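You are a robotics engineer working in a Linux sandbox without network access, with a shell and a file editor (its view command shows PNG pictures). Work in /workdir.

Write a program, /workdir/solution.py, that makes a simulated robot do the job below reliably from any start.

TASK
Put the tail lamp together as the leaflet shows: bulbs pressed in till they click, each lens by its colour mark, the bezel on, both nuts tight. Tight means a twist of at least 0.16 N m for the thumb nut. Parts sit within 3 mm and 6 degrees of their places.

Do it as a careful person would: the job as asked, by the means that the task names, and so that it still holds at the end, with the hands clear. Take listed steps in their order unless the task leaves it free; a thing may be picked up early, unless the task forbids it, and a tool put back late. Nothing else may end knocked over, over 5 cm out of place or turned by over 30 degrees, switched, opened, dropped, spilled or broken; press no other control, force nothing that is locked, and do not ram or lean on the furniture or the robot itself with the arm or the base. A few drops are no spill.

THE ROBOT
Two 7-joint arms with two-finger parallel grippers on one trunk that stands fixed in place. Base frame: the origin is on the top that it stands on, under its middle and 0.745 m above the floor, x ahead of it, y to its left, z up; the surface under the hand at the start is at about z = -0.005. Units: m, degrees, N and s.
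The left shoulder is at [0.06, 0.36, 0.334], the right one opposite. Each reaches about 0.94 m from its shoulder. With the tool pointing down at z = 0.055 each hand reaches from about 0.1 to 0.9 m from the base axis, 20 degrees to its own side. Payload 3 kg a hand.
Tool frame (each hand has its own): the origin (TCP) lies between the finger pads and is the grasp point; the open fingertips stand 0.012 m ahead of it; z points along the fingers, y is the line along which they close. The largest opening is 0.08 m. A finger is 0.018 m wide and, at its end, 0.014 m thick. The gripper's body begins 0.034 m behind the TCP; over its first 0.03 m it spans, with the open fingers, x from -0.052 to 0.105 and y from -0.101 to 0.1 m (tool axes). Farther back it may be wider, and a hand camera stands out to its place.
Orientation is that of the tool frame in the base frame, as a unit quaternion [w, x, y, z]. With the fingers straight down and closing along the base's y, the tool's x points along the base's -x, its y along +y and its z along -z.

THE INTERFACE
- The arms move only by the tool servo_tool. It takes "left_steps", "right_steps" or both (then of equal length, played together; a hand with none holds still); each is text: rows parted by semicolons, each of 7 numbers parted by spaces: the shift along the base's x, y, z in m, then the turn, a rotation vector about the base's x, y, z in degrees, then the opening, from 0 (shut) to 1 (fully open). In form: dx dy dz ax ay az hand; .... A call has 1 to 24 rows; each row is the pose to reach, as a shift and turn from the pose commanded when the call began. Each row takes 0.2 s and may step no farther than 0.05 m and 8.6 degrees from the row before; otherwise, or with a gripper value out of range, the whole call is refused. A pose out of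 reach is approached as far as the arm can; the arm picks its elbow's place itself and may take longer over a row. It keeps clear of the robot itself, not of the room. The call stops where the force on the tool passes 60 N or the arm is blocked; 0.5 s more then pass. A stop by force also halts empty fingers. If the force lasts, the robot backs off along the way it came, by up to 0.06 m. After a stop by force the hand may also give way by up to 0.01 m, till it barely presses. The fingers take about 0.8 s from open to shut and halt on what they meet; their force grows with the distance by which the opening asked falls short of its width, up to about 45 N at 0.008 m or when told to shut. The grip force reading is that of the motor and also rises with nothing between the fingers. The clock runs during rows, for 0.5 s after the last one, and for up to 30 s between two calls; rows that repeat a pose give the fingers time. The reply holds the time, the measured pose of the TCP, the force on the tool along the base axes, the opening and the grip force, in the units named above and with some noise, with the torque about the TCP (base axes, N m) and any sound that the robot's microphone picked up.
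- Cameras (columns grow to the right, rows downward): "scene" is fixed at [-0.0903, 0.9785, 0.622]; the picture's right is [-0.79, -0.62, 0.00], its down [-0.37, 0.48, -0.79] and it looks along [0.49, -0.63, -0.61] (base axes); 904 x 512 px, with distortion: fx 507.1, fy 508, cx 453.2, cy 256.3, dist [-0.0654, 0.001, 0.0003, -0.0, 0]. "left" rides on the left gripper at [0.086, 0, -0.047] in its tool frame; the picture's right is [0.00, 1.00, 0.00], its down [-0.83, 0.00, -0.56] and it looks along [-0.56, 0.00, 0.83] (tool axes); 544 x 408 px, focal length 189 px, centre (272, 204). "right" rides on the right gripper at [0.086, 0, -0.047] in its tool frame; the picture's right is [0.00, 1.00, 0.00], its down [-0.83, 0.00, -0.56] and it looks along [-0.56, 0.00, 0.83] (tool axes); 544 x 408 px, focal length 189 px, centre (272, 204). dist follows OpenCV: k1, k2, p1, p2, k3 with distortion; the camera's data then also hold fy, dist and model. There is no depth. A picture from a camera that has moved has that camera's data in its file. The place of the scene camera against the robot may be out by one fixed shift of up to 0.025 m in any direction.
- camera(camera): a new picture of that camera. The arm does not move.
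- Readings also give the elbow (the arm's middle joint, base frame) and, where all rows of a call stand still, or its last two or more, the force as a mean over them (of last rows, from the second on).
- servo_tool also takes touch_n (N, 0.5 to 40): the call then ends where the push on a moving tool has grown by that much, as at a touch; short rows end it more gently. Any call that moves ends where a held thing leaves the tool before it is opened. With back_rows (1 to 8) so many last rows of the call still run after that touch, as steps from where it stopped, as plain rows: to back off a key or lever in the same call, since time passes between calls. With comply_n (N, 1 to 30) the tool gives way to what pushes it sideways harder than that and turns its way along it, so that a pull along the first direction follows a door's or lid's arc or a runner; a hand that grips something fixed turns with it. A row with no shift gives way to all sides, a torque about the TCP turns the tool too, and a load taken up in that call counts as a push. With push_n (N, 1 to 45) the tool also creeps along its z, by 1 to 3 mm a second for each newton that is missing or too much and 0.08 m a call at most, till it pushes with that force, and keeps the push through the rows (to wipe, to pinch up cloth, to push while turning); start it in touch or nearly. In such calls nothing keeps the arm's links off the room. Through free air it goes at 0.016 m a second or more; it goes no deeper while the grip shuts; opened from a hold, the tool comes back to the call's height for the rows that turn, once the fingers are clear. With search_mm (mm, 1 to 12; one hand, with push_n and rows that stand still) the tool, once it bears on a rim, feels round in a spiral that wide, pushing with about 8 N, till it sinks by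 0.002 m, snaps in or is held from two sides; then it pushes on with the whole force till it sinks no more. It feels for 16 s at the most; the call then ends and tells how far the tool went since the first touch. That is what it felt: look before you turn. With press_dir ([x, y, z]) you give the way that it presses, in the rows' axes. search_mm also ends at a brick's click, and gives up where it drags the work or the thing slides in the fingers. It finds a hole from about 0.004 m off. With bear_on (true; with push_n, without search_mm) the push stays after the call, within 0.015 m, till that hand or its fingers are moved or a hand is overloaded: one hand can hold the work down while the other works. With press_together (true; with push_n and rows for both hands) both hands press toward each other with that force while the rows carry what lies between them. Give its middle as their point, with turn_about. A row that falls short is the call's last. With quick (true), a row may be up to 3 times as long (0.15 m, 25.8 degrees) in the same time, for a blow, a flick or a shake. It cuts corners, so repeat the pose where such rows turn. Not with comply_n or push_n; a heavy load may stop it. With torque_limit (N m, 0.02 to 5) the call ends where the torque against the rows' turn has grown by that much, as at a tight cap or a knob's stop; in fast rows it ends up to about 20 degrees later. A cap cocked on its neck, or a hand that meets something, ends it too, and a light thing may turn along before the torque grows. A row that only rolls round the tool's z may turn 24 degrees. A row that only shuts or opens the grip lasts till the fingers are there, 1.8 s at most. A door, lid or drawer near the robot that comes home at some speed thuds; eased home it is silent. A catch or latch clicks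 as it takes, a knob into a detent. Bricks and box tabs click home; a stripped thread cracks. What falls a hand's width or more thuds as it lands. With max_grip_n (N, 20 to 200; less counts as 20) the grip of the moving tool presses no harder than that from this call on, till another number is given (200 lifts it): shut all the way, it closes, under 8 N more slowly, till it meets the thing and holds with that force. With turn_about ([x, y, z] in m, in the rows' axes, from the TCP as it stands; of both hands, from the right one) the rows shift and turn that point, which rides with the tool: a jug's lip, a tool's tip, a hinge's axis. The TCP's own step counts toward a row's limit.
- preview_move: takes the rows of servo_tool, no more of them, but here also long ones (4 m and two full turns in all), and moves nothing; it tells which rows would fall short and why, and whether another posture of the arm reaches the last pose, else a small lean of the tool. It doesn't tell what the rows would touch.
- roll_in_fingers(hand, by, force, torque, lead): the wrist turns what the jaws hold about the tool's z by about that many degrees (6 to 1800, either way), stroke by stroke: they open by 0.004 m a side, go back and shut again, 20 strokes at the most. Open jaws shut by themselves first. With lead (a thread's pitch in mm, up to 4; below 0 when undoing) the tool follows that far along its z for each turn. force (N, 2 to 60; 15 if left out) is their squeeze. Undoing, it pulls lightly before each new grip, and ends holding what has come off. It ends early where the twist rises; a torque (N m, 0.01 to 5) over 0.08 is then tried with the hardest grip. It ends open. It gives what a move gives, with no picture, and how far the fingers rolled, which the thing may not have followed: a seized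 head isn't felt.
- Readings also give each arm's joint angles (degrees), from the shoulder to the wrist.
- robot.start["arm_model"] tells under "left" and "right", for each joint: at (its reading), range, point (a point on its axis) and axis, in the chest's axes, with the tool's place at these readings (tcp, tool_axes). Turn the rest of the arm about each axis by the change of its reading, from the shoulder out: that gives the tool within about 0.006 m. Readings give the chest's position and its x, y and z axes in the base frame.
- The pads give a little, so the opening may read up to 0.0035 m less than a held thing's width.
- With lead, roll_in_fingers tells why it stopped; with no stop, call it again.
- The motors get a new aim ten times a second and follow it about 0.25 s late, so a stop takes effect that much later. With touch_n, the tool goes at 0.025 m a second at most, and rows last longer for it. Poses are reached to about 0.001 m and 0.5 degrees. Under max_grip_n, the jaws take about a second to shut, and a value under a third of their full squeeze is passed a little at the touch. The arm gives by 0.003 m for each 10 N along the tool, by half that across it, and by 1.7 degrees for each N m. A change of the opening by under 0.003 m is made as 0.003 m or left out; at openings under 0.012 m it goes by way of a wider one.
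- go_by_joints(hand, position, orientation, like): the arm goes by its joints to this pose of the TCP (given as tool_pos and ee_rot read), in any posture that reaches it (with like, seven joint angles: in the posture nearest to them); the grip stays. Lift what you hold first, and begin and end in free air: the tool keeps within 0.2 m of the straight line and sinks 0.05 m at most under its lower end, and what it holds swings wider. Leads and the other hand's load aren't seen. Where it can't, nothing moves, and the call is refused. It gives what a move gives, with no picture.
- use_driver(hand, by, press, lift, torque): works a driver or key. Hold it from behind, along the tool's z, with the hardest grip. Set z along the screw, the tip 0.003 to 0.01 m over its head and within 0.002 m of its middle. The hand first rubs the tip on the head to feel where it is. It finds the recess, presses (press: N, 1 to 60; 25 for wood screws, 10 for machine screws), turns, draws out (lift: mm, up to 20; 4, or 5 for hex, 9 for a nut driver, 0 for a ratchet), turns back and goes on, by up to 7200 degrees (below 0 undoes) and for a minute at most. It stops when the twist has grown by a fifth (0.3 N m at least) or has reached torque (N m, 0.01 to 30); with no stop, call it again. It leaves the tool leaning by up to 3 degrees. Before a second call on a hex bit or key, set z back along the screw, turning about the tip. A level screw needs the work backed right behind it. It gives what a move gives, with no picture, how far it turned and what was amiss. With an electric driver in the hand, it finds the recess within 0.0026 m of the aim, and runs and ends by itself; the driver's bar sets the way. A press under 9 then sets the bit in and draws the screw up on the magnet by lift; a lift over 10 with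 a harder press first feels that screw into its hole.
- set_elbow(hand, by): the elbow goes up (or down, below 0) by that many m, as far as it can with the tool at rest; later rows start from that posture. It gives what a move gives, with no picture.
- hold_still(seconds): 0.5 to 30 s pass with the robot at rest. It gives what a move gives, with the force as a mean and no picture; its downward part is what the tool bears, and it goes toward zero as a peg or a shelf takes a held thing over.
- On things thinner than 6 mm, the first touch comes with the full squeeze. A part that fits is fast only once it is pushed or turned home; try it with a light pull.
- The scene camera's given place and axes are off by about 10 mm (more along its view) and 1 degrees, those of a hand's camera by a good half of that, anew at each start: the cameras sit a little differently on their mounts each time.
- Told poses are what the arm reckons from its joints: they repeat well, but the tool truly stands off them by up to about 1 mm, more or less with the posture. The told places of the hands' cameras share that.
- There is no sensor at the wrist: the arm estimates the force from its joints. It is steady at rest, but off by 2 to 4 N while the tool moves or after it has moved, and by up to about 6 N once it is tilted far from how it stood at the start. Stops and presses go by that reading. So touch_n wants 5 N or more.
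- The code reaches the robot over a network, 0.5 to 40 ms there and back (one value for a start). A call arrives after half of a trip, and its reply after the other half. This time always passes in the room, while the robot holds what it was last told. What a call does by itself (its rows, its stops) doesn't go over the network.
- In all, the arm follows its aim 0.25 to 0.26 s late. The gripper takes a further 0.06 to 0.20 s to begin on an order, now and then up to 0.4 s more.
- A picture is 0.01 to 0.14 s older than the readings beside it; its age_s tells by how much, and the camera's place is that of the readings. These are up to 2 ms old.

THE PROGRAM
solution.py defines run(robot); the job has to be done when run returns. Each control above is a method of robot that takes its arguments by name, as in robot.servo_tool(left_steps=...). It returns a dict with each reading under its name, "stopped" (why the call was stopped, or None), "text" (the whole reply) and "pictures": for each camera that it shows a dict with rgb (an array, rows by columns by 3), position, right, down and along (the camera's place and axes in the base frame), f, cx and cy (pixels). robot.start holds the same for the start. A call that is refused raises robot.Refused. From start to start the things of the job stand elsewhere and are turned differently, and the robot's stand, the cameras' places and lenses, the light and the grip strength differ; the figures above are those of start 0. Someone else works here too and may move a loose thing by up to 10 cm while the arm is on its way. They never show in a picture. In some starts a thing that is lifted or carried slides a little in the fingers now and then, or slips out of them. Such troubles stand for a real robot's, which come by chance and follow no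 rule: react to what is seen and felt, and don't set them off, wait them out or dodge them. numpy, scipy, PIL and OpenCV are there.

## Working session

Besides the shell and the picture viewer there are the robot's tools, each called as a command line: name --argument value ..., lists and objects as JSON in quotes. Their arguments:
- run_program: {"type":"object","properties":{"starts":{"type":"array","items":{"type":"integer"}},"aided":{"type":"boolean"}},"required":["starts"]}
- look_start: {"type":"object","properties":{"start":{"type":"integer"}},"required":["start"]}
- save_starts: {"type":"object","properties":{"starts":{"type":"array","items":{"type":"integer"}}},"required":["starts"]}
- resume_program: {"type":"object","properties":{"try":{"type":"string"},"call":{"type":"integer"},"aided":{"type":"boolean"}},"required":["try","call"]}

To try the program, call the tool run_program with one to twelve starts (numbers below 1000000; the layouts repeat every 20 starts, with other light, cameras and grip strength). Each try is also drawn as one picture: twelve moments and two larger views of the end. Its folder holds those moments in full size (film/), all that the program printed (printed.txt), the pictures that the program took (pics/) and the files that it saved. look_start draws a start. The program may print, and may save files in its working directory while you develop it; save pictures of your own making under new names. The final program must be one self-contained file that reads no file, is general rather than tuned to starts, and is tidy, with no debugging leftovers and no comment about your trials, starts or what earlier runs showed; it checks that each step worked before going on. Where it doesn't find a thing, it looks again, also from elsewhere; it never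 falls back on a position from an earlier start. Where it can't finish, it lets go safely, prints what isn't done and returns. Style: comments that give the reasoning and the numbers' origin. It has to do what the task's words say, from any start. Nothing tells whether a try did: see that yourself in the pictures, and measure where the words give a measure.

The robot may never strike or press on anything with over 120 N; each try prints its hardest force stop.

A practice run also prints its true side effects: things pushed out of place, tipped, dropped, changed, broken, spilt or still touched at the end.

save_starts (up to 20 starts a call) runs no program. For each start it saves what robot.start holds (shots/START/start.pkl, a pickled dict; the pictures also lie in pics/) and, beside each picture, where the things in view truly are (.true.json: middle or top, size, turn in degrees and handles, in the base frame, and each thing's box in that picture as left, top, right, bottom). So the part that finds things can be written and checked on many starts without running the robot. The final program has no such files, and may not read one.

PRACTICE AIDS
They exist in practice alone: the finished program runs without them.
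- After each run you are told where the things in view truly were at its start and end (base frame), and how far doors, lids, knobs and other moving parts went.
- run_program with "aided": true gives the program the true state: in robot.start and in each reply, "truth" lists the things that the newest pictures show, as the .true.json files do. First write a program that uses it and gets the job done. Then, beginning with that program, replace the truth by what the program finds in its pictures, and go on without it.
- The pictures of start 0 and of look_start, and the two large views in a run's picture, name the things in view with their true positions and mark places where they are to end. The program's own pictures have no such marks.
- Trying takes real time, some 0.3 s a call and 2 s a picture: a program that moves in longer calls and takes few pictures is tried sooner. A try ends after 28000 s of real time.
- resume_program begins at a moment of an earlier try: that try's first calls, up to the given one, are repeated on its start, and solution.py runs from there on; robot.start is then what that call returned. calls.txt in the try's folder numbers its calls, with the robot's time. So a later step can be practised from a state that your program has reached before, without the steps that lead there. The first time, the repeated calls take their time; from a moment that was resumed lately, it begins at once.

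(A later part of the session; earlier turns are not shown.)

View /workdir/dev/m.png

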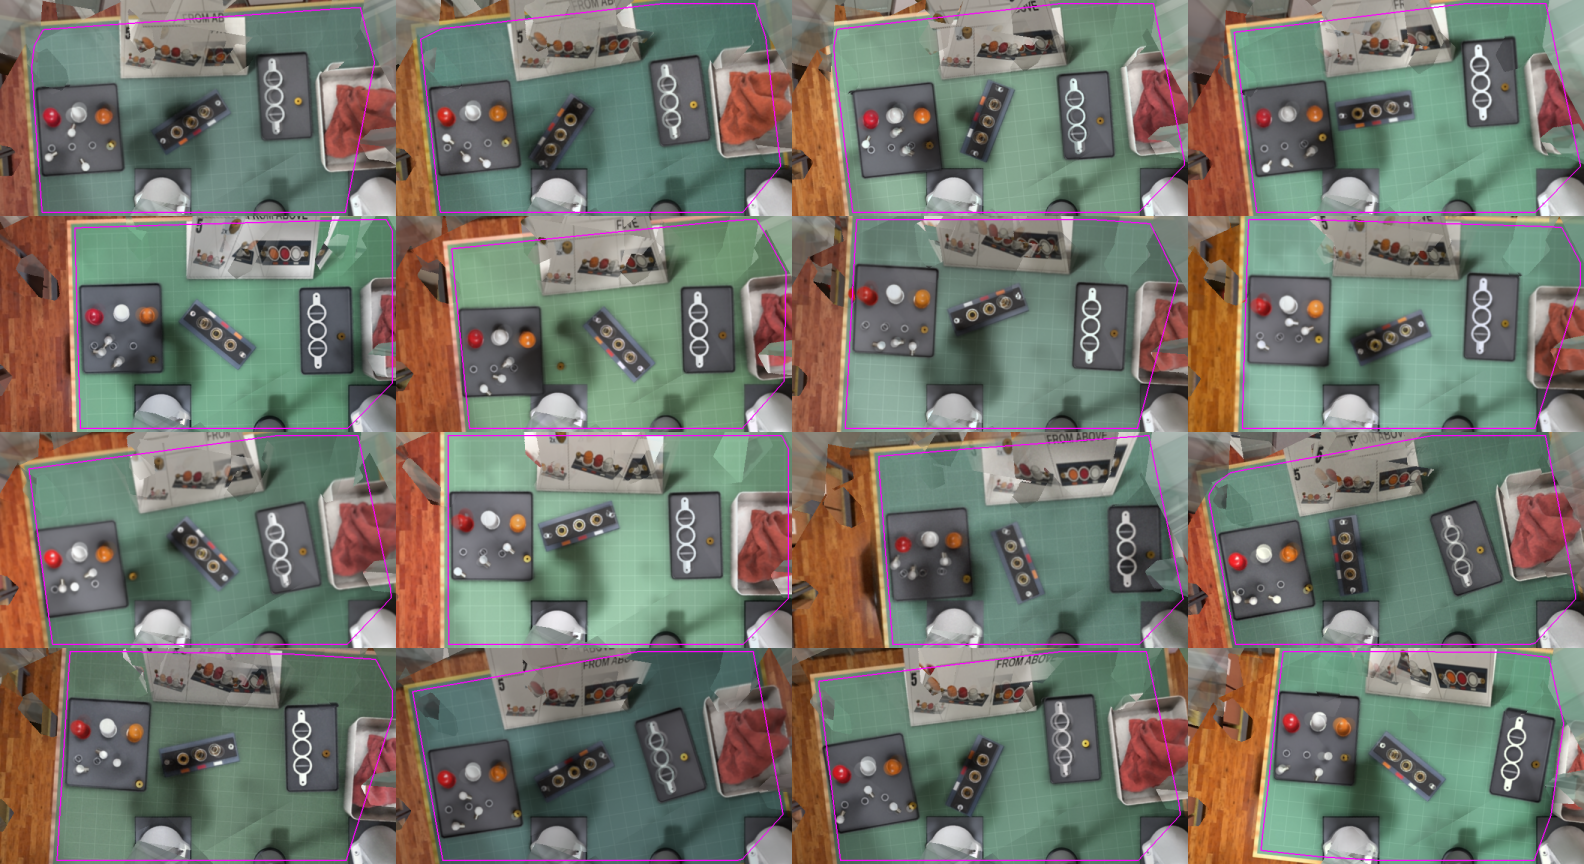

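```bash
cd /workdir && wc -l src/*.py && cat src/a_head.py src/b_parts.py src/c_view.py
```

```text
  121 src/a_head.py
  150 src/b_parts.py
  160 src/c_view.py
   73 src/d_calib.py
  109 src/e_find.py
  224 src/f_arm.py
  186 src/g_bench.py
  492 src/h_job.py
 1515 total
"""Assemble the tail lamp: bulbs, lenses, bezel, thumb nuts, in the leaflet's order.

Everything is located with the hand cameras, which are calibrated first. The left
hand fits the parts; the right one holds a part that lay on its side while the left
takes it anew from the top. Lengths are in m, angles in degrees, in the base frame.
"""
import contextlib
import copy
import itertools
from dataclasses import dataclass, field, replace

import cv2
import numpy as np
from scipy import ndimage
from scipy.optimize import least_squares
from scipy.spatial import Delaunay, cKDTree
from scipy.spatial.transform import Rotation

X, Y, UP = np.eye(3)


class Setback(Exception):
    """A step did not work out; its caller may try again."""


# ---------------------------------------------------------------- geometry

def turn(axis, degrees):
    return Rotation.from_rotvec(np.multiply(axis, degrees), degrees=True).as_matrix()


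def unit(v):
    return v / np.maximum(np.linalg.norm(v, axis=-1, keepdims=True), 1e-12)


def heading(v):
    return np.degrees(np.arctan2(v[1], v[0]))


def wrap(degrees):
    return (degrees + 180) % 360 - 180


def angle_between(a, b):
    return np.degrees(np.arccos(np.clip(unit(a) @ unit(b), -1, 1)))


def flat_distance(a, b):
    return np.linalg.norm(np.asarray(a)[..., :2] - np.asarray(b)[..., :2], axis=-1)


class Pose:
    """A frame: origin p and axes R (columns). Calling it maps local points out."""

    def __init__(self, p=(0, 0, 0), R=np.eye(3)):
        self.p, self.R = np.array(p, float), np.array(R, float)

    def __call__(self, points):
        return np.asarray(points) @ self.R.T + self.p

    def __mul__(self, other):
        return Pose(self(other.p), self.R @ other.R)

    def inverse(self):
        return Pose(-self.p @ self.R, self.R.T)

    def local(self, points):
        return (np.asarray(points) - self.p) @ self.R

    def shifted(self, by):
        return Pose(self.p + by, self.R)

    def at_height(self, z):
        return Pose([*self.p[:2], z], self.R)

    def moved(self, twist):
        """Shifted by twist[:3] and turned about its origin by twist[3:] (degrees)."""
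        return Pose(self.p + twist[:3], turn(twist[3:], 1) @ self.R)

    def turned(self, degrees):
        return Pose(self.p, turn(UP, degrees) @ self.R)

    def twist_to(self, other):
        return np.r_[other.p - self.p, Rotation.from_matrix(other.R @ self.R.T).as_rotvec(degrees=True)]

    @property
    def axis(self):
        return self.R[:, 2]


def pointing_down(p, yaw, pitch=0):
    """A tool pose whose camera faces along the heading yaw; pitch tips its view downward."""
    return Pose(p, turn(UP, yaw) @ turn(Y, 180 + pitch))


def circle(radius, z, x=0.0, count=48):
    a = np.arange(count) * 2 * np.pi / count
    return np.c_[x + radius * np.cos(a), radius * np.sin(a), np.full(count, z)]


def circle_edge(radius, z, x=0.0, count=32):
    """An edge is an array of rows: a point on it and its direction there."""
    points = circle(radius, z, x, count)
    return np.c_[points, unit(np.roll(points, -1, 0) - np.roll(points, 1, 0))]


NO_EDGES = np.zeros((0, 6))


def line_edge(a, b, count):
    a, b = np.array(a, float), np.array(b, float)
    share = (np.arange(count)[:, None] + 1) / (count + 1)
    return np.c_[a + share * (b - a), np.tile(unit(b - a), (count, 1))]


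def frame_edge(half_x, half_y, z):
    """The sides of a level rectangle, with a point at each corner and about every 5 mm."""
    corners = np.array([[1, 1, 1], [-1, 1, 1], [-1, -1, 1], [1, -1, 1]]) * [half_x, half_y, z]
    points = np.vstack([np.linspace(a, b, int(np.linalg.norm(b - a) / 0.005), endpoint=False)
                        for a, b in zip(corners, np.roll(corners, -1, 0))])
    return np.c_[points, unit(np.roll(points, -1, 0) - points)]

# ---------------------------------------------------------------- the hand's shape (tool frame)

# A finger's tip and its slanting shank, generously, with y counted from the pad's face.
FINGER = [np.array([[x, y, z] for x in (-0.011, 0.011) for y, z in outline]) for outline in (
    [(-0.0015, 0.014), (0.016, 0.014), (-0.0015, -0.009), (0.016, -0.009)],
    [(0.006, -0.005), (0.017, -0.004), (0.013, -0.036), (0.029, -0.026), (0.029, -0.036)])]
PALM_EDGE = np.array([0.03, 0, -0.032])
WRIST = np.array([0, 0, -0.21])
HAND_RADIUS = 0.115  # of palm and camera round the tool's axis


def clearance(tool, opening, points):
    """The least distance of these points from the hand, taken as boxes: fingertips, shanks, palm, camera."""
    boxes = np.array([[-10, 10, 15, 12], [-11, 11, 27, -8], [-33, 33, 101, -34], [-52, 105, 30, -34]]) / 1000
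    boxes[:2, 2] += opening / 2
    back, front, side, bottom = boxes.T[..., None]
    x, y, z = tool.local(points).T
    beyond = np.array([np.maximum(back - x, x - front), abs(y) - side, z - bottom])
    return np.min(np.linalg.norm(np.maximum(beyond, 0), axis=0) + np.minimum(beyond.max(0), 0))


# The edges that the camera sees of the open hand's dark pads, eight points on each.
PAD_EDGES = np.vstack([line_edge(*np.multiply(ends, [1, side, 1]) / 1000, 8) for side in (-1, 1) for ends in (
    [(9.44, 41, 8.93), (9.44, 48.84, 8.93)], [(9.44, 48.84, 5), (9.44, 48.84, -4)],
    [(8.4, 48.84, -5.03), (-8.4, 48.84, -5.03)], [(-9.44, 48.84, -5.03), (-9.44, 41, -5.03)],
    [(-9.44, 40.44, -4), (-9.44, 40.44, 1)])])


# ---------------------------------------------------------------- the things' shapes, measured in close-ups

def turned(*profile, x=0.0):
    """A convex solid of revolution from pairs of radius and height in mm."""
    return np.vstack([circle(radius / 1000, z / 1000, x) for radius, z in profile])


def block(half_x, half_y, bottom, top):
    return np.vstack([frame_edge(half_x, half_y, z)[:, :3] for z in (bottom, top)])


def paleness(rgb):
    """In ratios, so that a white part stands out from the tray in the shade too."""
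    return np.log(rgb.min(-1) + 15)


def blueness(rgb):
    return np.clip(4 * np.log((rgb[..., 2] + 10) / (rgb[..., 1] + 10)), -1, 1)


def paperiness(rgb):
    return np.clip(2.5 - 15 * np.ptp(rgb, axis=-1) / (rgb.max(-1) + 20), 0, 1) * np.clip(rgb.min(-1) / 60 - 1, 0, 1)


def hue_between(low, high):
    """Makes a measure of how strongly a colour has a hue in this range, where red is 0 and yellow 60."""
    def likeness(rgb):
        red, green, blue = np.moveaxis(rgb, -1, 0)
        hue = np.degrees(np.arctan2(np.sqrt(3) * (green - blue), 2 * red - green - blue))
        return np.clip(np.minimum(hue - low, high - hue) / 6 + 0.5, 0, 1) * np.ptp(rgb, axis=-1) / (rgb.max(-1) + 20)
    return likeness


@dataclass(eq=False)
class Kind:
    """A kind of thing. Its z axis is up when it is mounted."""
    name: str
    likeness: object     # tells its colour from the ground's
    inside: np.ndarray   # seen from above: points that have that colour,
    outside: np.ndarray  # and points beside them that have not
    rests: list          # the ways it can lie: the tilt of its axis, its origin's height over the ground
    pieces: list         # convex solids, from its foot to its top
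    edges: np.ndarray = field(default_factory=NO_EDGES.copy)       # further edges, seen from its top
    foot_edges: np.ndarray = field(default_factory=NO_EDGES.copy)  # and from its foot
    width: float = 0.0   # between the pads
    hold: float = 0.0    # the TCP's height over its origin: the fingertips stay off what it stands on
    waist: float = 0.0   # where along its axis to take it when it has toppled
    yaws: tuple = (0,)   # the turns in which to look for it

    @property
    def is_round(self):
        return len(self.yaws) == 1

    @property
    def outline(self):
        """What to fit on the table: a bulb's base mirrors the tray or is hidden, so it is left out."""
        return replace(self, pieces=self.pieces[1:]) if self is BULB else self

    @property
    def sole(self):
        return self.pieces[0] * [0.9, 0.9, 1]

    @property
    def solids(self):
        """The room that it takes. Beads along its face stand for a shape that has no convex pieces."""
        return self.pieces or [turned((4, -8), (4, 0))[::6] + point for point in self.inside]


SOCKETS, STUDS = (-0.056, 0.0, 0.056), (-0.108, 0.108)  # along the body and the bezel
MARKS = np.array([[x, -0.0395, 0.0085] for x in SOCKETS])
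TRAY_FLOOR = 0.004
BULB_BASE = 0.0148  # its diameter

BULB = Kind("bulb", paleness, turned((1, 0), (5, 0), (9, 0)), turned((17, 0)), [(78, 0.0125), (0, 0.0285)],
            [turned((7.3, -27.6), (7.3, -11.6)),
             turned((7.3, -11.6), (11.45, -6.1), (12.2, -3.15), (12.2, 3.85), (10.05, 8), (4.25, 12))],
            width=0.0245, hold=0.004)
LENSES = [Kind(f"{colour} lens", likeness, turned((3, 8), (11, 8), (18, 8)), turned((31, 8)),
               [(0, 0.024), (95, 0.0238), (180, 0.024)],
               [turned((26, -23.9), (26, -21.9)), turned((22.9, -21.9), (22.9, 10.15), (19, 18.3), (9.65, 23.4))],
               foot_edges=circle_edge(0.0205, -0.0239),
               width=0.046, hold=-0.001, waist=-0.005)  # the pads stay on the wall: they can catch on the edge under the dome
          for colour, likeness in (("white", paleness), ("red", hue_between(-25, 13)), ("orange", hue_between(14, 48)))]
NUT = Kind("thumb nut", hue_between(29, 75), turned((5.5, 8), (8, 8)), turned((16, 8)),
           [(0, 0.009), (90, 0.0112), (180, 0.009), (56, 0.011)],
           [turned((7.1, -9.15), (7.1, -3)), turned((11.25, -3), (11.25, 9.15))],
           *(circle_edge(0.00295, z, count=10) for z in (0.00915, -0.00915)), width=0.0226, hold=0.0075, waist=0.003)

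BEZEL_RIM = np.vstack([circle_edge(0.0295, 0.004, x) for x in SOCKETS])
BEZEL_ENDS = np.vstack([circle_edge(0.011, 0.004, x, 16) for x in STUDS])
BEZEL = Kind("bezel", paleness,
             np.vstack([turned((26.5, 4), x=x) for x in SOCKETS]
                       + [circle(0.007, 0.004, share * x, 14) for x in STUDS for share in (0.84, 0.89, 1)]),
             np.vstack([turned((19, 4), (34, 4), x=x) for x in SOCKETS] + [turned((16, 4), x=x) for x in STUDS]),
             [(0, 0.011)], [],
             np.vstack([BEZEL_RIM[abs(BEZEL_RIM[:, 1]) > 0.013], BEZEL_ENDS[abs(BEZEL_ENDS[:, 0]) > 0.107]]
                       + [circle_edge(0.0235, 0.004, x) for x in SOCKETS]
                       + [circle_edge(0.0035, 0.004, x, 12) for x in STUDS]
                       + [line_edge((x, y, 0.004), (0.8 * x, y, 0.004), 6) for x in STUDS for y in (-0.011, 0.011)]),
             width=0.0575, hold=0.002, yaws=range(-90, 90, 3))
BODY = Kind("lamp body", blueness,  # its flange, which no part covers
            np.vstack([np.linspace([-0.122, y, 0.008], [0.122, y, 0.008]) for y in (-0.043, -0.038, 0.038, 0.043)]),
            frame_edge(0.137, 0.057, 0.008)[:, :3], [(0, 0)],
            [block(0.1278, 0.0478, 0.002, 0.008), block(0.121, 0.0305, 0.01, 0.0157)]
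            + [turned((18.6, 23.5), x=x) for x in SOCKETS]
            + [turned((8.2, 19.3), x=x) for x in STUDS] + [turned((2.8, 19), (2.8, 37.4), x=x) for x in STUDS],
            np.vstack([circle_edge(radius, z, x, 20) for x in SOCKETS for radius, z in ((0.0077, 0.028), (0.0165, 0.0232))]
                      + [line_edge(mark + (x, -0.005, 0), mark + (x, 0.005, 0), 8) for mark in MARKS for x in (-0.0142, 0.0142)]),
            width=0.0625, hold=0.0215, yaws=range(-90, 90, 3))
# An A3 sheet that leans back along its x axis; the origin is the middle of its foot.
LEAFLET = Kind("leaflet", paperiness, np.linspace([0.008, -0.205, 0], [0.008, 0.205, 0], 60),
               np.vstack([np.linspace([-0.008, -0.21, 0], [-0.008, 0.21, 0], 60)]
                         + [np.linspace([0.005, side * 0.218, 0], [0.005, side * 0.24, 0], 10) for side in (-1, 1)]),
               [(0, 0)], [np.vstack([np.linspace([0, y, 0.003], [0.14, y, 0.265], 25) for y in np.linspace(-0.21, 0.21, 29)])],
               yaws=range(-40, 40, 2))
# The trays' rims and the rings for the bulbs matter only because a finger could land on them.
TRAYS = [Kind("tray", lambda rgb: 1.0 - is_mat(rgb), frame_edge(x - 0.006, y - 0.006, 0.01)[:, :3],
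              frame_edge(x + 0.006, y + 0.006, 0.01)[:, :3], [(0, 0)], [block(x, y, 0.004, 0.014)],
              frame_edge(x - 0.004, y - 0.004, 0.014), yaws=range(-90, 90, 3)) for x, y in ((0.145, 0.135), (0.14, 0.085))]
RING = Kind("ring", paleness, turned((9.8, 0)), turned((15, 0), (4, 0)), [(0, 0.01)],
            [turned((11.8, 0))], circle_edge(0.008, 0, count=12))

# ---------------------------------------------------------------- pictures

def sample(image, uv):
    """Interpolated pixel values at uv (any shape that ends in 2)."""
    flat = np.clip(uv.reshape(-1, 2), -1000, 2000).astype(np.float32)
    count = len(flat)
    flat = np.resize(flat, (count // 1024 + 1, 1024, 2))
    values = cv2.remap(image, flat, None, cv2.INTER_LINEAR, borderMode=cv2.BORDER_REPLICATE)
    return values.reshape(-1, *image.shape[2:])[:count].reshape(uv.shape[:-1] + image.shape[2:])


def is_mat(rgb):
    red, green, blue = np.moveaxis(rgb, -1, 0)
    return (green > 1.12 * red + 2) & (green > 0.93 * blue)


class View:
    """A hand camera's picture with the camera's and the tool's pose."""

    def __init__(self, picture, tool, gap, correction, cast):
        self.rgb = cv2.GaussianBlur(np.float32(picture["rgb"] / cast), (0, 0), 0.7)
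        self.told = Pose(picture["position"], np.c_[picture["right"], picture["down"], picture["along"]])
        self.focal = picture["f"]
        # The told centre counts from the picture's corner, indices from a pixel's middle.
        self.centre = np.array([picture["cx"], picture["cy"]]) - 0.5
        self.tool, self.gap = tool, gap
        self.correct(correction)

    def correct(self, correction):
        """Place the camera, and mask the picture's border and the hand itself."""
        self.camera = self.told * correction
        self.clear = np.zeros(self.rgb.shape[:2], np.uint8)
        self.clear[3:-3, 3:-3] = 1
        self.hide([self.tool((finger + Y * self.gap / 2) * [1, side, 1]) for side in (-1, 1) for finger in FINGER])
        self.clear[int(self.project(self.tool(PALM_EDGE))[1]):] = 0

    def hide(self, convex_pieces):
        for points in convex_pieces:
            ahead = points[self.camera.local(points)[:, 2] > 0.01]
            if len(ahead):
                outline = cv2.convexHull(np.int32(self.project(ahead).round()))
                cv2.fillConvexPoly(self.clear, outline, 0)
                cv2.polylines(self.clear, [outline], True, 0, 3)

    def without(self, things):
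        """The same view with these things masked."""
        view = copy.copy(self)
        view.clear = self.clear.copy()
        view.hide([thing.pose(solid) for thing in things for solid in thing.kind.solids])
        return view

    def project(self, points):
        local = self.camera.local(points)
        return local[..., :2] / np.maximum(local[..., 2:], 0.005) * self.focal + self.centre

    def shows(self, uv):
        return sample(self.clear, uv) > 0

    def sees_foot(self, pose):
        return pose.local(self.camera.p)[2] < 0

    def on_level(self, uv, z):
        """Where the rays through these pixels meet the height z."""
        rays = np.c_[(uv - self.centre) / self.focal, np.ones(len(uv))] @ self.camera.R.T
        return self.camera.p + rays * ((z - self.camera.p[2]) / np.minimum(rays[:, 2:], -1e-3))

    def trace(self, pose, edge):
        """The rows of an edge that are in sight, with their pixels and their normals in the picture."""
        uv = self.project(pose(edge[:, :3]))
        along = unit(self.project(pose(edge[:, :3] + 1e-4 * edge[:, 3:])) - uv)
        seen = self.shows(uv)
        return edge[seen], uv[seen], along[seen, ::-1] * [1, -1]


def colour_steps(image, uv, normals, reach):
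    """Along each pixel's normal, every half pixel: the contrast of a step in colour there, and its exact offset."""
    steps = np.arange(-reach - 1, reach + 1.1, 0.5)
    lines = uv[:, None] + steps[:, None] * normals[:, None]
    along = normals[:, None, ::-1] * [1, -1]
    colours = sample(image, np.stack([lines - along, lines, lines + along])).mean(0)
    change = colours[:, 2:] - colours[:, :-2]
    # A change of hue counts threefold: shadows hardly make one.
    grey = change.mean(2, keepdims=True)
    slope = np.linalg.norm(grey + 3 * (change - grey), axis=2) / (colours.mean((1, 2))[:, None] + 40)
    before, middle, after = slope[:, :-2], slope[:, 1:-1], slope[:, 2:]
    to_crest = 0.25 * (after - before) / np.maximum(2 * middle - before - after, 1e-9)
    return middle * ((middle >= before) & (middle > after)), steps[2:-2] + np.clip(to_crest, -0.25, 0.25)


def clarity(contrast):
    """From 0 for the pictures' grain to 1 for a plain edge."""
    return np.clip(contrast / 0.08 - 0.25, 0, 1)


def find_edges(image, uv, normals, reach):
    """For each pixel: how far along its normal the nearest clear step in colour lies, and its clarity."""
    contrasts, offsets = colour_steps(image, uv, normals, reach)
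    best = np.arange(len(uv)), np.argmax(contrasts * np.exp(-(offsets / reach) ** 2), 1)
    return offsets[best], clarity(contrasts[best])


def outlines(kind, pose, view):
    """The edges along which this view sees the shape's pieces end, less what the shape hides itself."""
    edges = [NO_EDGES]
    for piece in kind.pieces[::-1 if view.sees_foot(pose) else 1]:
        uv = np.float32(view.project(pose(piece)))
        hull = cv2.convexHull(uv, returnPoints=False).ravel()
        loop = np.r_[hull, hull[0]]
        sides = np.diff(uv[loop], axis=0)
        outward = unit(sides)[:, ::-1] * [1, -1]
        limits = (uv[hull] * outward).sum(1) + 1
        edges = [edge[(view.project(pose(edge[:, :3])) @ outward.T > limits).any(1)] for edge in edges]
        run = np.r_[0, np.cumsum(np.linalg.norm(sides, axis=1))]
        stations = np.linspace(0, run[-1], int(np.clip(4 * np.sqrt(run[-1]), 12, 150)), endpoint=False)
        before, at, after = (np.transpose([np.interp((stations + ahead) % run[-1], run, c) for c in piece[loop].T])
                             for ahead in (-0.5, 0, 0.5))
        edges.append(np.c_[at, unit(after - before)])
    return np.vstack(edges)


def probe(kind, pose, views, play, measure, reach):
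    """Measure across the shape's edges in all views. First comes how far each part of the play moves each edge."""
    found = []
    for view in views:
        on_face = kind.foot_edges if view.sees_foot(pose) else kind.edges
        edge, uv, normals = view.trace(pose, np.vstack([on_face, outlines(kind, pose, view)]))
        if len(edge) > 5:
            slopes = [100 * ((view.project(pose.moved(nudge)(edge[:, :3])) - uv) * normals).sum(1)
                      for nudge in np.diag(play) / 100]
            found.append((np.transpose(slopes), *measure(view.rgb, uv, normals, reach)))
    return [np.concatenate(column) for column in zip(*found)] or (np.zeros((1, 6)), np.zeros(1), np.zeros(1))


SCATTER = np.random.default_rng(0).normal(size=(400, 6)) * np.linspace(0, 1, 400)[:, None] ** 0.25


def fit(kind, pose, views, play, reach=8):
    """Pull a shape onto the edges in the views; play says by how much each part of a twist may be off.

    Returns the pose and the share of the shape's edges that the pictures bear out.
    """
    first, step = pose, np.zeros(6)
    # A search over the whole play comes first, or the shape may lock on to a neighbouring edge.
    slopes, contrasts, _ = probe(kind, pose, views, play, colour_steps, reach)
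    if not slopes.any():
        return pose, 0.0
    rewards = np.pad(ndimage.gaussian_filter1d(clarity(contrasts), 2, mode="constant"), ((0, 0), (1, 1)))
    for spread in (0.8, 0.3, 0.1):
        trials = step + spread * SCATTER
        cells = np.int32(np.clip(2 * (trials @ slopes.T + reach) + 1.5, 0, 4 * reach + 2))
        step = trials[np.argmax(rewards[np.arange(len(slopes)), cells].mean(1) - 0.002 * (trials ** 2).sum(1))]
    for reach in (2, 1.5, 1.5):
        pose = pose.moved(step * play)
        slopes, offsets, strengths = probe(kind, pose, views, play, find_edges, reach)
        used, step = first.twist_to(pose) / play, np.zeros(6)
        for tolerance in (2, 1, 1):
            weights = strengths / (1 + ((offsets - slopes @ step) / tolerance) ** 2) ** 2
            step = np.linalg.solve(slopes.T * weights @ slopes + np.eye(6), slopes.T * weights @ offsets - used)
    return pose.moved(step * play), np.mean(strengths * np.exp(-(offsets - slopes @ step) ** 2))
```

```bash
cd /workdir && cat src/h_job.py
```

```text
# ---------------------------------------------------------------- the job

# Where the left hand looks from: azimuth and radius round its column, yaw and pitch.
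STATIONS = [(60, 0.38, 0, 25), (25, 0.38, 0, 25), (-10, 0.35, 0, 30), (-45, 0.38, 0, 25),
            (-58, 0.53, 0, 25), (-66, 0.66, 0, 20), (-50, 0.35, 80, 0)]
# For each part: the height of its origin when it is mounted, how far above that it is clear of the lamp,
# and how far above it may stand once it has found its seat, before it is pressed or screwed home.
SEATS = {BULB: (0.044, 0.02, 0.005), **dict.fromkeys(LENSES, (0.04, 0.047, 0.004)),
         BEZEL: (0.023, 0.05, 0.005), NUT: (0.036, 0.018, 0.008)}
THREAD_PITCH = 0.001  # M6
THREAD = 0.006        # a nut's way from where it catches down to the bezel
TIGHT = 0.25          # the task's 0.16 N m and the noise of the arm's estimate
STROKE = 48           # half a stroke on a nut; any wider, the fingers would sweep the lens
OVER_RIM = 0.0065     # a grasp on a small part has to be this much higher to clear a tray's rim
LEAN, TIP = 13, 55    # how far a hand near the table can pitch, with its camera going down and going up
TRIES = 8             # for each part


def seat_of(kind, x=0.0):
    return Thing(kind, Pose([x, 0, SEATS[kind][0]]))


@dataclass
class Grasp:
    pose: Pose
    width: float
    cost: float = 0.0        # how much worse than the ideal it is, as a loss of clearance
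    makeshift: bool = False  # good only for moving the thing into the open
    leeway: float = 0.002    # how much higher it still holds, should the fingertips land on something
    opening: float = 0.0
    merit: float = 0.0


def grasps_for(thing):
    """The ways to take a thing from above."""
    kind, top = thing.kind, thing.pose.p + thing.kind.hold * UP
    lengthwise = heading(thing.pose.R[:, 0])
    if kind is BODY:
        return [Grasp(pointing_down(top, lengthwise + way), kind.width) for way in (0, 180)]
    if kind is BEZEL:  # its middle ring has 16 flats; held on the corners between them, it would swivel
        return [Grasp(pointing_down(top + up * UP, lengthwise + way + skew), kind.width, up + abs(skew) / 8000,
                      leeway=0.008 - up)
                for way in (0, 180) for skew in np.arange(-3, 4, 2) * 180 / 16 for up in (0, 0.003, 0.007)]
    if thing.is_upright:
        return [Grasp(pointing_down(top + up * UP, yaw), kind.width, up)
                for yaw in range(0, 360, 10) for up in ((0, OVER_RIM) if kind is NUT else (0,))]
    waist = thing.pose(kind.waist * UP)
    top = np.r_[waist[:2], max(waist[2], thing.points[:, 2].min() + 0.012) + 0.004]
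    lean = 0 if kind is BULB else -LEAN
    if thing.tilt > 150:
        return [Grasp(pointing_down(top + up * UP, yaw, lean), kind.width, up) for yaw in range(0, 360, 10) for up in (0, 0.004)]
    # A lying part can be stood up only where its foot points away from the camera. Between a ring
    # and the rim any grasp has to do: with the fingertips above those, or from end to end.
    foot = heading(-thing.pose.axis)
    along, ends = turn(UP, foot) @ X, np.percentile(np.vstack(kind.pieces)[:, 2], (0, 100))
    return ([Grasp(pointing_down(top - back * along, foot + skew, lean), kind.width, abs(skew) / 8000 + back / 3)
             for skew in range(-20, 21, 5) for back in (0, 0.002, 0.004)]
            + [Grasp(pointing_down(top + up * UP, foot + way + skew), kind.width, 0.005 + abs(skew) / 4e4 + up / 6, True)
               for way in (0, 180) for skew in range(-40, 41, 10) for up in (0, OVER_RIM)]
            + [Grasp(pointing_down(top - ends.mean() * along, foot + way), np.ptp(ends), 0.005, True) for way in (-90, 90)])


def clear_of_column(grasp):
    """Right beside the column an upright wrist would meet it, so there the hand leans outward."""
    if flat_distance(grasp.pose.p, COLUMN) > 0.175:
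        return grasp
    return replace(grasp, pose=grasp.pose * Pose(R=turn(Y, -LEAN)), makeshift=True)


class Fitter:
    def __init__(self, robot):
        readings = dict(robot.start)
        self.left, self.right = Arm(robot, "left", readings), Arm(robot, "right", readings)
        self.bench = None
        self.held = None    # the part in the left hand; its pose counts from the tool
        self.source = None  # the tool's pose where that was picked up
        self.thread_left = THREAD

    # ---- looking round

    def tour(self, offset):
        """Views of the whole table; the offset moves the stations on by so many degrees."""
        arm = self.left
        arm.refold(0)
        views = []
        for azimuth, radius, yaw, pitch in STATIONS:
            arm.swing(pointing_down(arm.column + turn(UP, azimuth + offset) @ [radius, 0, 0.24], azimuth + yaw, pitch))
            views.append(arm.look())
        return views

    def survey(self, offset):
        """Look the table over. The first time, the same views calibrate the camera."""
        self.right.park()
        views = self.tour(offset)
        if not self.bench:
            cast = colour_cast(views)
            for view in views:
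                view.rgb /= cast
            correction, table = calibrate(views)
            for view in views:
                view.correct(correction)
            self.left.cast, self.left.correction, self.bench = cast, correction, Bench(table)
        self.bench.update(views)

    # ---- picking up and putting down

    def misses_leaflet(self, goal):
        """Whether the hand keeps 2 cm from the leaflet on its way out from the gate; all else it passes over."""
        arm, sheet = self.left, self.bench.leaflet.points
        gate = arm.gate(*arm.bearings(goal)[1:], arm.fold_for(goal))
        way = np.linspace(0, gate.twist_to(arm.hover(goal)), 8)
        return all(clearance(gate.moved(twist), FULL_GAP, sheet) > 0.02 for twist in way)

    def plan_grasp(self, thing):
        """The grasp that leaves the hand most room, up to the 5 mm that cover the errors of sight and arm."""
        arm, obstacles = self.left, self.bench.obstacles(but=thing)
        is_tall = obstacles[:, 2] > thing.pose.p[2] + 0.025  # only then can the palm meet it
        obstacles = obstacles[np.argsort(flat_distance(obstacles, thing.pose.p) - 0.07 * is_tall)[:3000]]
        options = []
        for grasp, spare in itertools.product(map(clear_of_column, grasps_for(thing)), (0.016, 0.007)):
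            if arm.can_reach(grasp.pose) and self.misses_leaflet(grasp.pose):
                room = min(clearance(grasp.pose, grasp.width + spare, obstacles), 0.005)
                merit = room + 5 * min(room - 0.001, 0) + spare / 10 - grasp.cost - arm.strain(grasp.pose) / 2e5
                options += [replace(grasp, opening=grasp.width + spare, merit=merit)] * bool(room > -0.003)
        if not options:
            raise Setback(f"the {thing.kind.name} is out of reach")
        return max(options, key=lambda option: option.merit)

    def take_hold(self, thing):
        """Close the left hand on a thing, looking twice on the way down: someone may move it."""
        arm, name = self.left, thing.kind.name
        grasp = self.plan_grasp(thing)
        arm.grip(grasp.opening)
        arm.travel(grasp.pose)
        self.bench.follow(thing, arm.look())
        grasp = self.plan_grasp(thing)
        print('  grasp', round(grasp.merit * 1e3, 1), round(grasp.cost * 1e3, 1), grasp.makeshift, np.round(arm.bearings(grasp.pose), 3))  # dbg
        arm.travel(grasp.pose)
        arm.grip(grasp.opening)
        if arm.lower(thing.top + 0.02):
            raise Setback(f"something is in the way to the {name}")
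        before = thing.pose.p
        self.bench.follow(thing, arm.look())
        truth(thing)  # dbg
        goal = grasp.pose.shifted(thing.pose.p - before)
        arm.reach(goal.at_height(arm.aim.p[2]))
        if arm.lower(goal.p[2]) and arm.pose.p[2] > goal.p[2] + grasp.leeway:
            raise Setback(f"the fingers met something beside the {name}")
        arm.grip(0, 30)
        if abs(arm.gap - grasp.width) > 0.004:
            arm.grip(grasp.opening)
            raise Setback(f"the fingers missed the {name}")
        return grasp

    def handiest(self, kind):
        things = [thing for thing in self.bench.loose if thing.kind is kind]
        if not things:
            raise Setback(f"no {kind.name} is to be seen")
        return max(things, key=lambda thing: self.plan_grasp(thing).merit)

    def fetch(self, thing):
        """Get a part into the left hand."""
        arm, grasp = self.left, self.take_hold(thing)
        self.bench.loose = [other for other in self.bench.loose if other is not thing]
        self.held, self.source = thing.carried_by(arm.pose.inverse()), arm.aim
        self.held.pose.p[1] = 0  # the jaws centre it
        self.thread_left = THREAD
        arm.rise()
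        self.feel_grip()
        if grasp.makeshift:
            # Lay it so that the wrist is as far from its limits now as at the proper grasp.
            spot = Pose(self.bench.open_spots(COLUMN)[0], grasp.pose.R)
            skew = wrap(heading(thing.pose.axis) - heading(spot.R[:, 0]))
            self.put_down(spot.turned(-45 - skew / 2 - arm.bearings(spot)[2]))
            raise Setback(f"the {thing.kind.name} had to be moved into the open")
        if thing.kind is not BULB and not thing.is_upright:
            self.tip_up()
            raise Setback(f"the {thing.kind.name} had toppled")

    def tip_up(self):
        """Set a toppled lens or nut down, tipped so far toward upright that it falls onto its next face."""
        arm, obstacles = self.left, self.bench.obstacles()
        # The wrist bends that far only with the fingers pointing away from the column.
        poses = [pointing_down(spot + 0.025 * UP, heading(spot - COLUMN) + yaw, TIP)
                 for spot in self.bench.open_spots(COLUMN)[::3] for yaw in (-100, -130, -160)]
        goal = max(poses, key=lambda pose: min(clearance(pose, FULL_GAP, obstacles), 0.02,
                                               flat_distance(pose(WRIST), COLUMN) - FOLD_RADIUS))
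        print('  tip', clearance(goal, FULL_GAP, obstacles), np.round(arm.bearings(goal), 3))  # dbg
        level = goal * Pose(R=turn(Y, -TIP))
        arm.travel(level)
        arm.slide(arm.hover(goal), spin=5)
        arm.lower(self.bench.table)
        arm.let_go()
        self.held = None
        arm.slide(arm.hover(level), spin=5)

    def put_down(self, pose):
        self.left.set_down(pose.at_height(self.bench.table))
        self.held = None

    def feel_grip(self):
        if self.left.gap < self.held.kind.width / 2:
            name, self.held = self.held.kind.name, None
            raise Setback(f"the {name} has slipped out of the fingers")

    def see_grip(self):
        """See how the part sits in the fingers, since it may slide; return the view with the part masked."""
        view, kind = self.left.look(), self.held.kind
        self.feel_grip()
        slack = play(0.001, 0.002, 6 if kind is BULB else 0.5, 1)
        pose, support = fit(kind, view.tool * self.held.pose, [view], slack)
        # If it isn't where it was, try in turn each way that it can move between the pads.
        for way in np.diag(play(0.003, 0.003, 4, 4))[[2, 0, 4, 5] * 2]:
            if support < 0.55:
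                starts = [view.tool * (view.tool.inverse() * pose).moved(step * way) for step in range(-3, 4)]
                pose, support = max((fit(kind, start, [view], slack) for start in starts), key=lambda found: found[1])
        self.held.pose = view.tool.inverse() * pose
        print('  held', round(support, 2), (self.held.pose.p * 1e3).round(1), np.degrees(self.held.pose.axis[:2]).round(1))  # dbg
        truth(Thing(kind, pose))  # dbg
        if support < CREDIBLE:
            raise Setback(f"the {kind.name} has shifted in the fingers")
        return view.without([self.held.carried_by(view.tool)])

    def stand_up(self):
        """The right hand holds a lying bulb's base like a vice, while the left swings round the ball to its top."""
        left, right = self.left, self.right
        # Midway between the arms, and high enough for an upright palm. A lying bulb's base dips by 12 degrees.
        ball, down = np.array([0.36, 0.05, 0.24]), turn(X, 12) @ -Y
        left.refold(0)
        left.swing(pointing_down(ball, -90))
        # The jaws may or may not have squared a bulb that they took askew.
        skew = -(left.aim * self.held.pose).axis[0] / 2
        vice = Pose(ball + 0.027 * down + 0.022 * skew * X, np.c_[-X, np.cross(down, X), -down])
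        right.grip(0.032)
        right.swing(vice.shifted(0.06 * down), posture=[26, 21, -5, 153, 113, 101, -84])
        try:
            self.see_grip()
            left.reach(left.aim.shifted(ball - left.aim(self.held.pose.p)))
            right.reach(vice, step=0.005, touch_n=8)
            right.take_over(left, BULB_BASE)
            self.held = None
            left.reach(pointing_down(ball - BULB.hold * down, -90, -78) * Pose(R=turn(X, -np.degrees(skew))))
            left.take_over(right, BULB.width)
            self.held = Thing(BULB, Pose(BULB.hold * UP, turn(Y, 180)))
        finally:
            right.slide(vice.shifted(0.06 * down), step=0.01)
        right.park()
        left.swing(left.gate(-45, -45, 0).at_height(0.18))

    def make_room(self):
        """Lift the bare body to a better place, if it lies too near the column or the leaflet to work on."""
        arm, bench = self.left, self.bench
        goal = bench.roomy_place()
        if np.allclose(bench.body.twist_to(goal), 0):
            return
        print('  move body', bench.body.twist_to(goal))  # dbg
        body = Thing(BODY, bench.body)
        self.take_hold(body)
        try:
            arm.reach(arm.aim.shifted(0.01 * UP), step=0.004)
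            arm.reach(goal * body.pose.inverse() * arm.aim, step=0.008, spin=4)
        finally:
            arm.lower(bench.table + BODY.hold - 0.005, force=10)  # till the table bears most of its weight
            arm.let_go()
        bench.body = goal
        bench.follow_body(arm.look())

    # ---- mounting

    def tool_over(self, seat):
        """The tool's pose that has the held part, or else its own middle, on the seat.

        The jaws close across the body, where they miss the neighbours; of the two ways the easier
        is taken, and in a near tie the present one.
        """
        place = self.bench.body * seat.pose
        lengthwise = heading(place.R[:, 0])
        tool = min((pointing_down(place.p, lengthwise + yaw) for yaw in (0, 180)),
                   key=lambda pose: self.left.strain(pose) - 3 * pose.R[:, 0] @ self.left.aim.R[:, 0])
        if not self.held:
            return tool.shifted(seat.kind.hold * UP)
        part = tool * self.held.pose
        skew = 0 if seat.kind.is_round else wrap(2 * (lengthwise - heading(part.R[:, 0]))) / 2
        tool = tool.moved(np.r_[0, 0, 0, np.degrees(np.cross(part.axis, UP)) + skew * UP])
        return tool.shifted(place.p - tool(self.held.pose.p))

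    def line_up(self, seat):
        """Bring the part over its seat. Both are in the same picture, so the camera's errors mostly cancel."""
        arm = self.left
        arm.travel(self.tool_over(seat))
        for widely in (True, False):  # from low down, few edges tell the body's place along its length
            self.bench.follow_body(self.see_grip(), widely)
            truth(Thing(BODY, self.bench.body))  # dbg
            goal = self.tool_over(seat)
            if self.held.tilt < 165:  # leaning more, the palm would meet the neighbours
                raise Setback(f"the {seat.kind.name} sat askew in the fingers")
            arm.reach(goal.shifted(SEATS[seat.kind][1] * UP), step=0.01)
        return goal

    def slip_over(self, goal):
        """Work the bezel past the lenses' shoulders and the studs' tips; tell whether it stayed level.

        It meets them 31 and 18 mm above its seat and clears them by only 0.5 mm. Caught at one
        end, it tips in the fingers with no force to be felt, and would jam if it were pressed on.
        """
        arm = self.left
        arm.wiggle_past(goal.p[2] + 0.031)
        self.see_grip()  # any deeper, the lenses hide it
        print('  short', 0, round((arm.pose.p[2] - goal.p[2]) * 1e3, 1), 'off', (goal.local(arm.pose.p)[:2] * 1e3).round(1))  # dbg
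        if self.held.carried_by(arm.pose).tilt > 1.7 or arm.pose.p[2] > goal.p[2] + 0.029:
            return False
        arm.wiggle_past(goal.p[2] + 0.018)
        return True

    def feel_for_seat(self, seat, goal):
        """Lower the held part; if it stops high, press a little, then feel round. Tell whether it went in."""
        arm = self.left
        for force in (6, 12, None, 12):
            if force:
                arm.lower(goal.p[2] - 0.004, force)
            else:
                arm.follow([arm.aim] * 8, push_n=10, search_mm=5)
            print('  short', force or 'search', round((arm.pose.p[2] - goal.p[2]) * 1e3, 1), 'off', (goal.local(arm.pose.p)[:2] * 1e3).round(1))  # dbg
            self.feel_grip()
            if arm.pose.p[2] < goal.p[2] + SEATS[seat.kind][2]:
                return True
        return False

    def insert(self, seat):
        self.left.sounds = ""
        for _ in range(3):
            goal = self.line_up(seat)
            if (seat.kind is not BEZEL or self.slip_over(goal)) and self.feel_for_seat(seat, goal):
                return
        raise Setback(f"the {seat.kind.name} did not find its seat")

    def press_home(self, seat):
        """Press on the bulb's top with the shut fingers, which can't cant it as a grip can, till it clicks."""
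        arm = self.left
        arm.travel(self.tool_over(seat))
        arm.grip(0)
        if not arm.lower(seat.carried_by(self.bench.body).top + 0.005):
            raise Setback("there is no bulb in the socket")
        upright = arm.pose.p
        for _ in range(9):
            if "snap" in arm.sounds or "click" in arm.sounds:
                print('  click at', arm.read("wrist_force")[2])  # dbg
                arm.rise()
                arm.grip(FULL_GAP / 2)
                return
            # The arm gives 0.3 mm a newton, so a step adds 7 N; a push fit takes 42 N at the most.
            # It also gives sideways, which is made up for: a leaning bulb snaps upright with a hard jolt.
            if arm.read("wrist_force")[2] < 49:
                arm.slide(arm.aim.shifted(np.r_[1.3 * (upright - arm.pose.p)[:2], -0.002]), step=0.001)
        raise Setback("the bulb did not click")

    def stroke_nut(self, middle, gently):
        """Make one stroke, from a fresh grip; tell whether the twist rose to the limit."""
        arm, half = self.left, 10 if gently else STROKE
        arm.reach(middle.turned(half).shifted(max(self.thread_left, 0) * UP))
        arm.grip(0, FIRMEST if gently else 25)
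        if arm.gap < NUT.width / 2:
            raise Setback("there is no nut on the stud")
        if gently:  # this bears down with 12 N, which helps the lamp's weight to keep it from turning along
            arm.slide(arm.aim.shifted(-0.004 * UP), step=0.002)
        return self.twist_nut(arm.aim.turned(-2 * half).shifted(-THREAD_PITCH * half / 180 * UP), 2.5 if gently else 8)

    def twist_nut(self, goal, spin):
        arm, before = self.left, self.left.pose
        arm.slide(goal, spin=spin, torque_limit=TIGHT)
        resisted = "torque" in (arm.readings["stopped"] or "")
        self.thread_left += THREAD_PITCH * before.twist_to(arm.pose)[5] / 360
        print('  stops', 'oX'[resisted] if spin < 8 else '.1'[resisted], round(self.thread_left * 360e3))  # dbg
        arm.grip(NUT.width + 0.008)
        return resisted

    def screw_down(self, seat):
        """Run the nut down in long strokes, and make the last half turn in short, slow ones until it is tight.

        The torque reading wanders, now and then by as much as the limit, so it takes four stops in a row.
        """
        arm = self.left
        if self.held:  # the thread has to catch before the fingers let go
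            place, self.held = arm.pose(self.held.pose.p), None
            self.twist_nut(Pose(place, turn(UP, -STROKE)) * arm.aim.shifted(-place), spin=8)
        else:
            arm.grip(NUT.width + 0.008)
            arm.travel(self.tool_over(seat))
            self.bench.follow_body(arm.look())
            arm.travel(self.tool_over(seat))
            arm.lower(self.tool_over(seat).p[2] + THREAD)
            place = arm.pose.p
        lowest, stops = self.tool_over(seat), 0
        middle, end = Pose(place, lowest.R).at_height(lowest.p[2]), min(self.thread_left, 0) - THREAD_PITCH / 2
        while stops < 4:
            if self.thread_left < end:
                raise Setback("the nut did not come tight")
            stops = stops + 1 if self.stroke_nut(middle, gently=stops or self.thread_left < THREAD_PITCH / 2) else 0

    def mount(self, seat, afresh):
        """Fit one part. After a setback it may be on its seat already, or caught on that seat's rim."""
        arm, bench = self.left, self.bench
        print('==', seat.kind.name)  # dbg
        part = None if afresh else bench.near_seat(seat, bench.views)
        if not bench.sits_on(part, seat, SEATS[seat.kind][2]):
            if not bench.mounted and not part:
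                self.make_room()
            self.fetch(part or self.handiest(seat.kind))
            if seat.kind is BULB and self.held.tilt < 135:
                self.stand_up()
            self.insert(seat)
        if seat.kind is NUT:
            self.screw_down(seat)
        if self.held:
            arm.let_go()
            self.held = None
        if seat.kind is BULB:
            self.press_home(seat)
        self.inspect(seat)
        bench.mounted.append(seat)

    def inspect(self, seat):
        """See that a part sits on its seat; from all round, if one view leaves a doubt, as a highlight can."""
        bench = self.bench
        self.left.travel(self.tool_over(seat))
        view = self.left.look()
        with contextlib.suppress(Setback):
            bench.follow_body(view)
            if bench.sits_on(bench.near_seat(seat, [view]), seat):
                return
        self.survey(offset=0)
        if not bench.sits_on(bench.near_seat(seat, bench.views), seat):
            raise Setback(f"the {seat.kind.name} is not seen on its seat")

    # ---- the whole

    def free_hands(self):
        """Set down what the hands are left with."""
        left, right = self.left, self.right
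        left.order("hold_still", seconds=1)  # fingers that have lost their load take that long to shut
        if right.is_holding:
            left.park()
            spot = self.bench.open_spots(right.column)[0]
            right.set_down(pointing_down(spot, heading(spot - right.column)))
        if left.is_holding:
            self.put_down(self.source)
        self.held = None

    def to_do(self):
        """The empty seats, in the leaflet's order."""
        seats = ([seat_of(BULB, x) for x in SOCKETS] + [seat_of(*lens) for lens in zip(self.bench.lens_order, SOCKETS)]
                 + [seat_of(BEZEL)] + [seat_of(NUT, x) for x in STUDS])
        return seats[len(self.bench.mounted):]

    def work(self):
        """Fit part after part. Any setback leads to a fresh look at everything, from other places in turn."""
        for arm in (self.right, self.left):
            arm.slide(arm.aim.at_height(max(arm.aim.p[2], 0.32)))  # over the leaflet's top
        setbacks = 0
        while setbacks < TRIES:
            try:
                self.free_hands()
                self.survey(offset=(0, 4, -4)[setbacks % 3])
                for seat in self.to_do():
                    self.mount(seat, afresh=not setbacks)
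                    setbacks = 0
                return
            except Setback as why:
                print(f"Setback: {why}.")
                setbacks += 1
                if setbacks == 5: break  # dbg

    def finish(self):
        """Let go, get the hands clear and tell what is left undone."""
        for step in (self.free_hands, self.right.park, self.left.park):
            try:
                step()
            except Setback as why:
                print(f"Setback: {why}.")
        done = [seat.kind for seat in self.bench.mounted] if self.bench else []
        undone = [f"{count - done.count(kind)} {kind.name}" for kind, count in PARTS.items() if done.count(kind) < count]
        print(f"Not fitted: {', '.join(undone)}." if undone else "The tail lamp is assembled.")


def run(robot):
    fitter = Fitter(robot)
    try:
        fitter.work()
    finally:
        fitter.finish()
```

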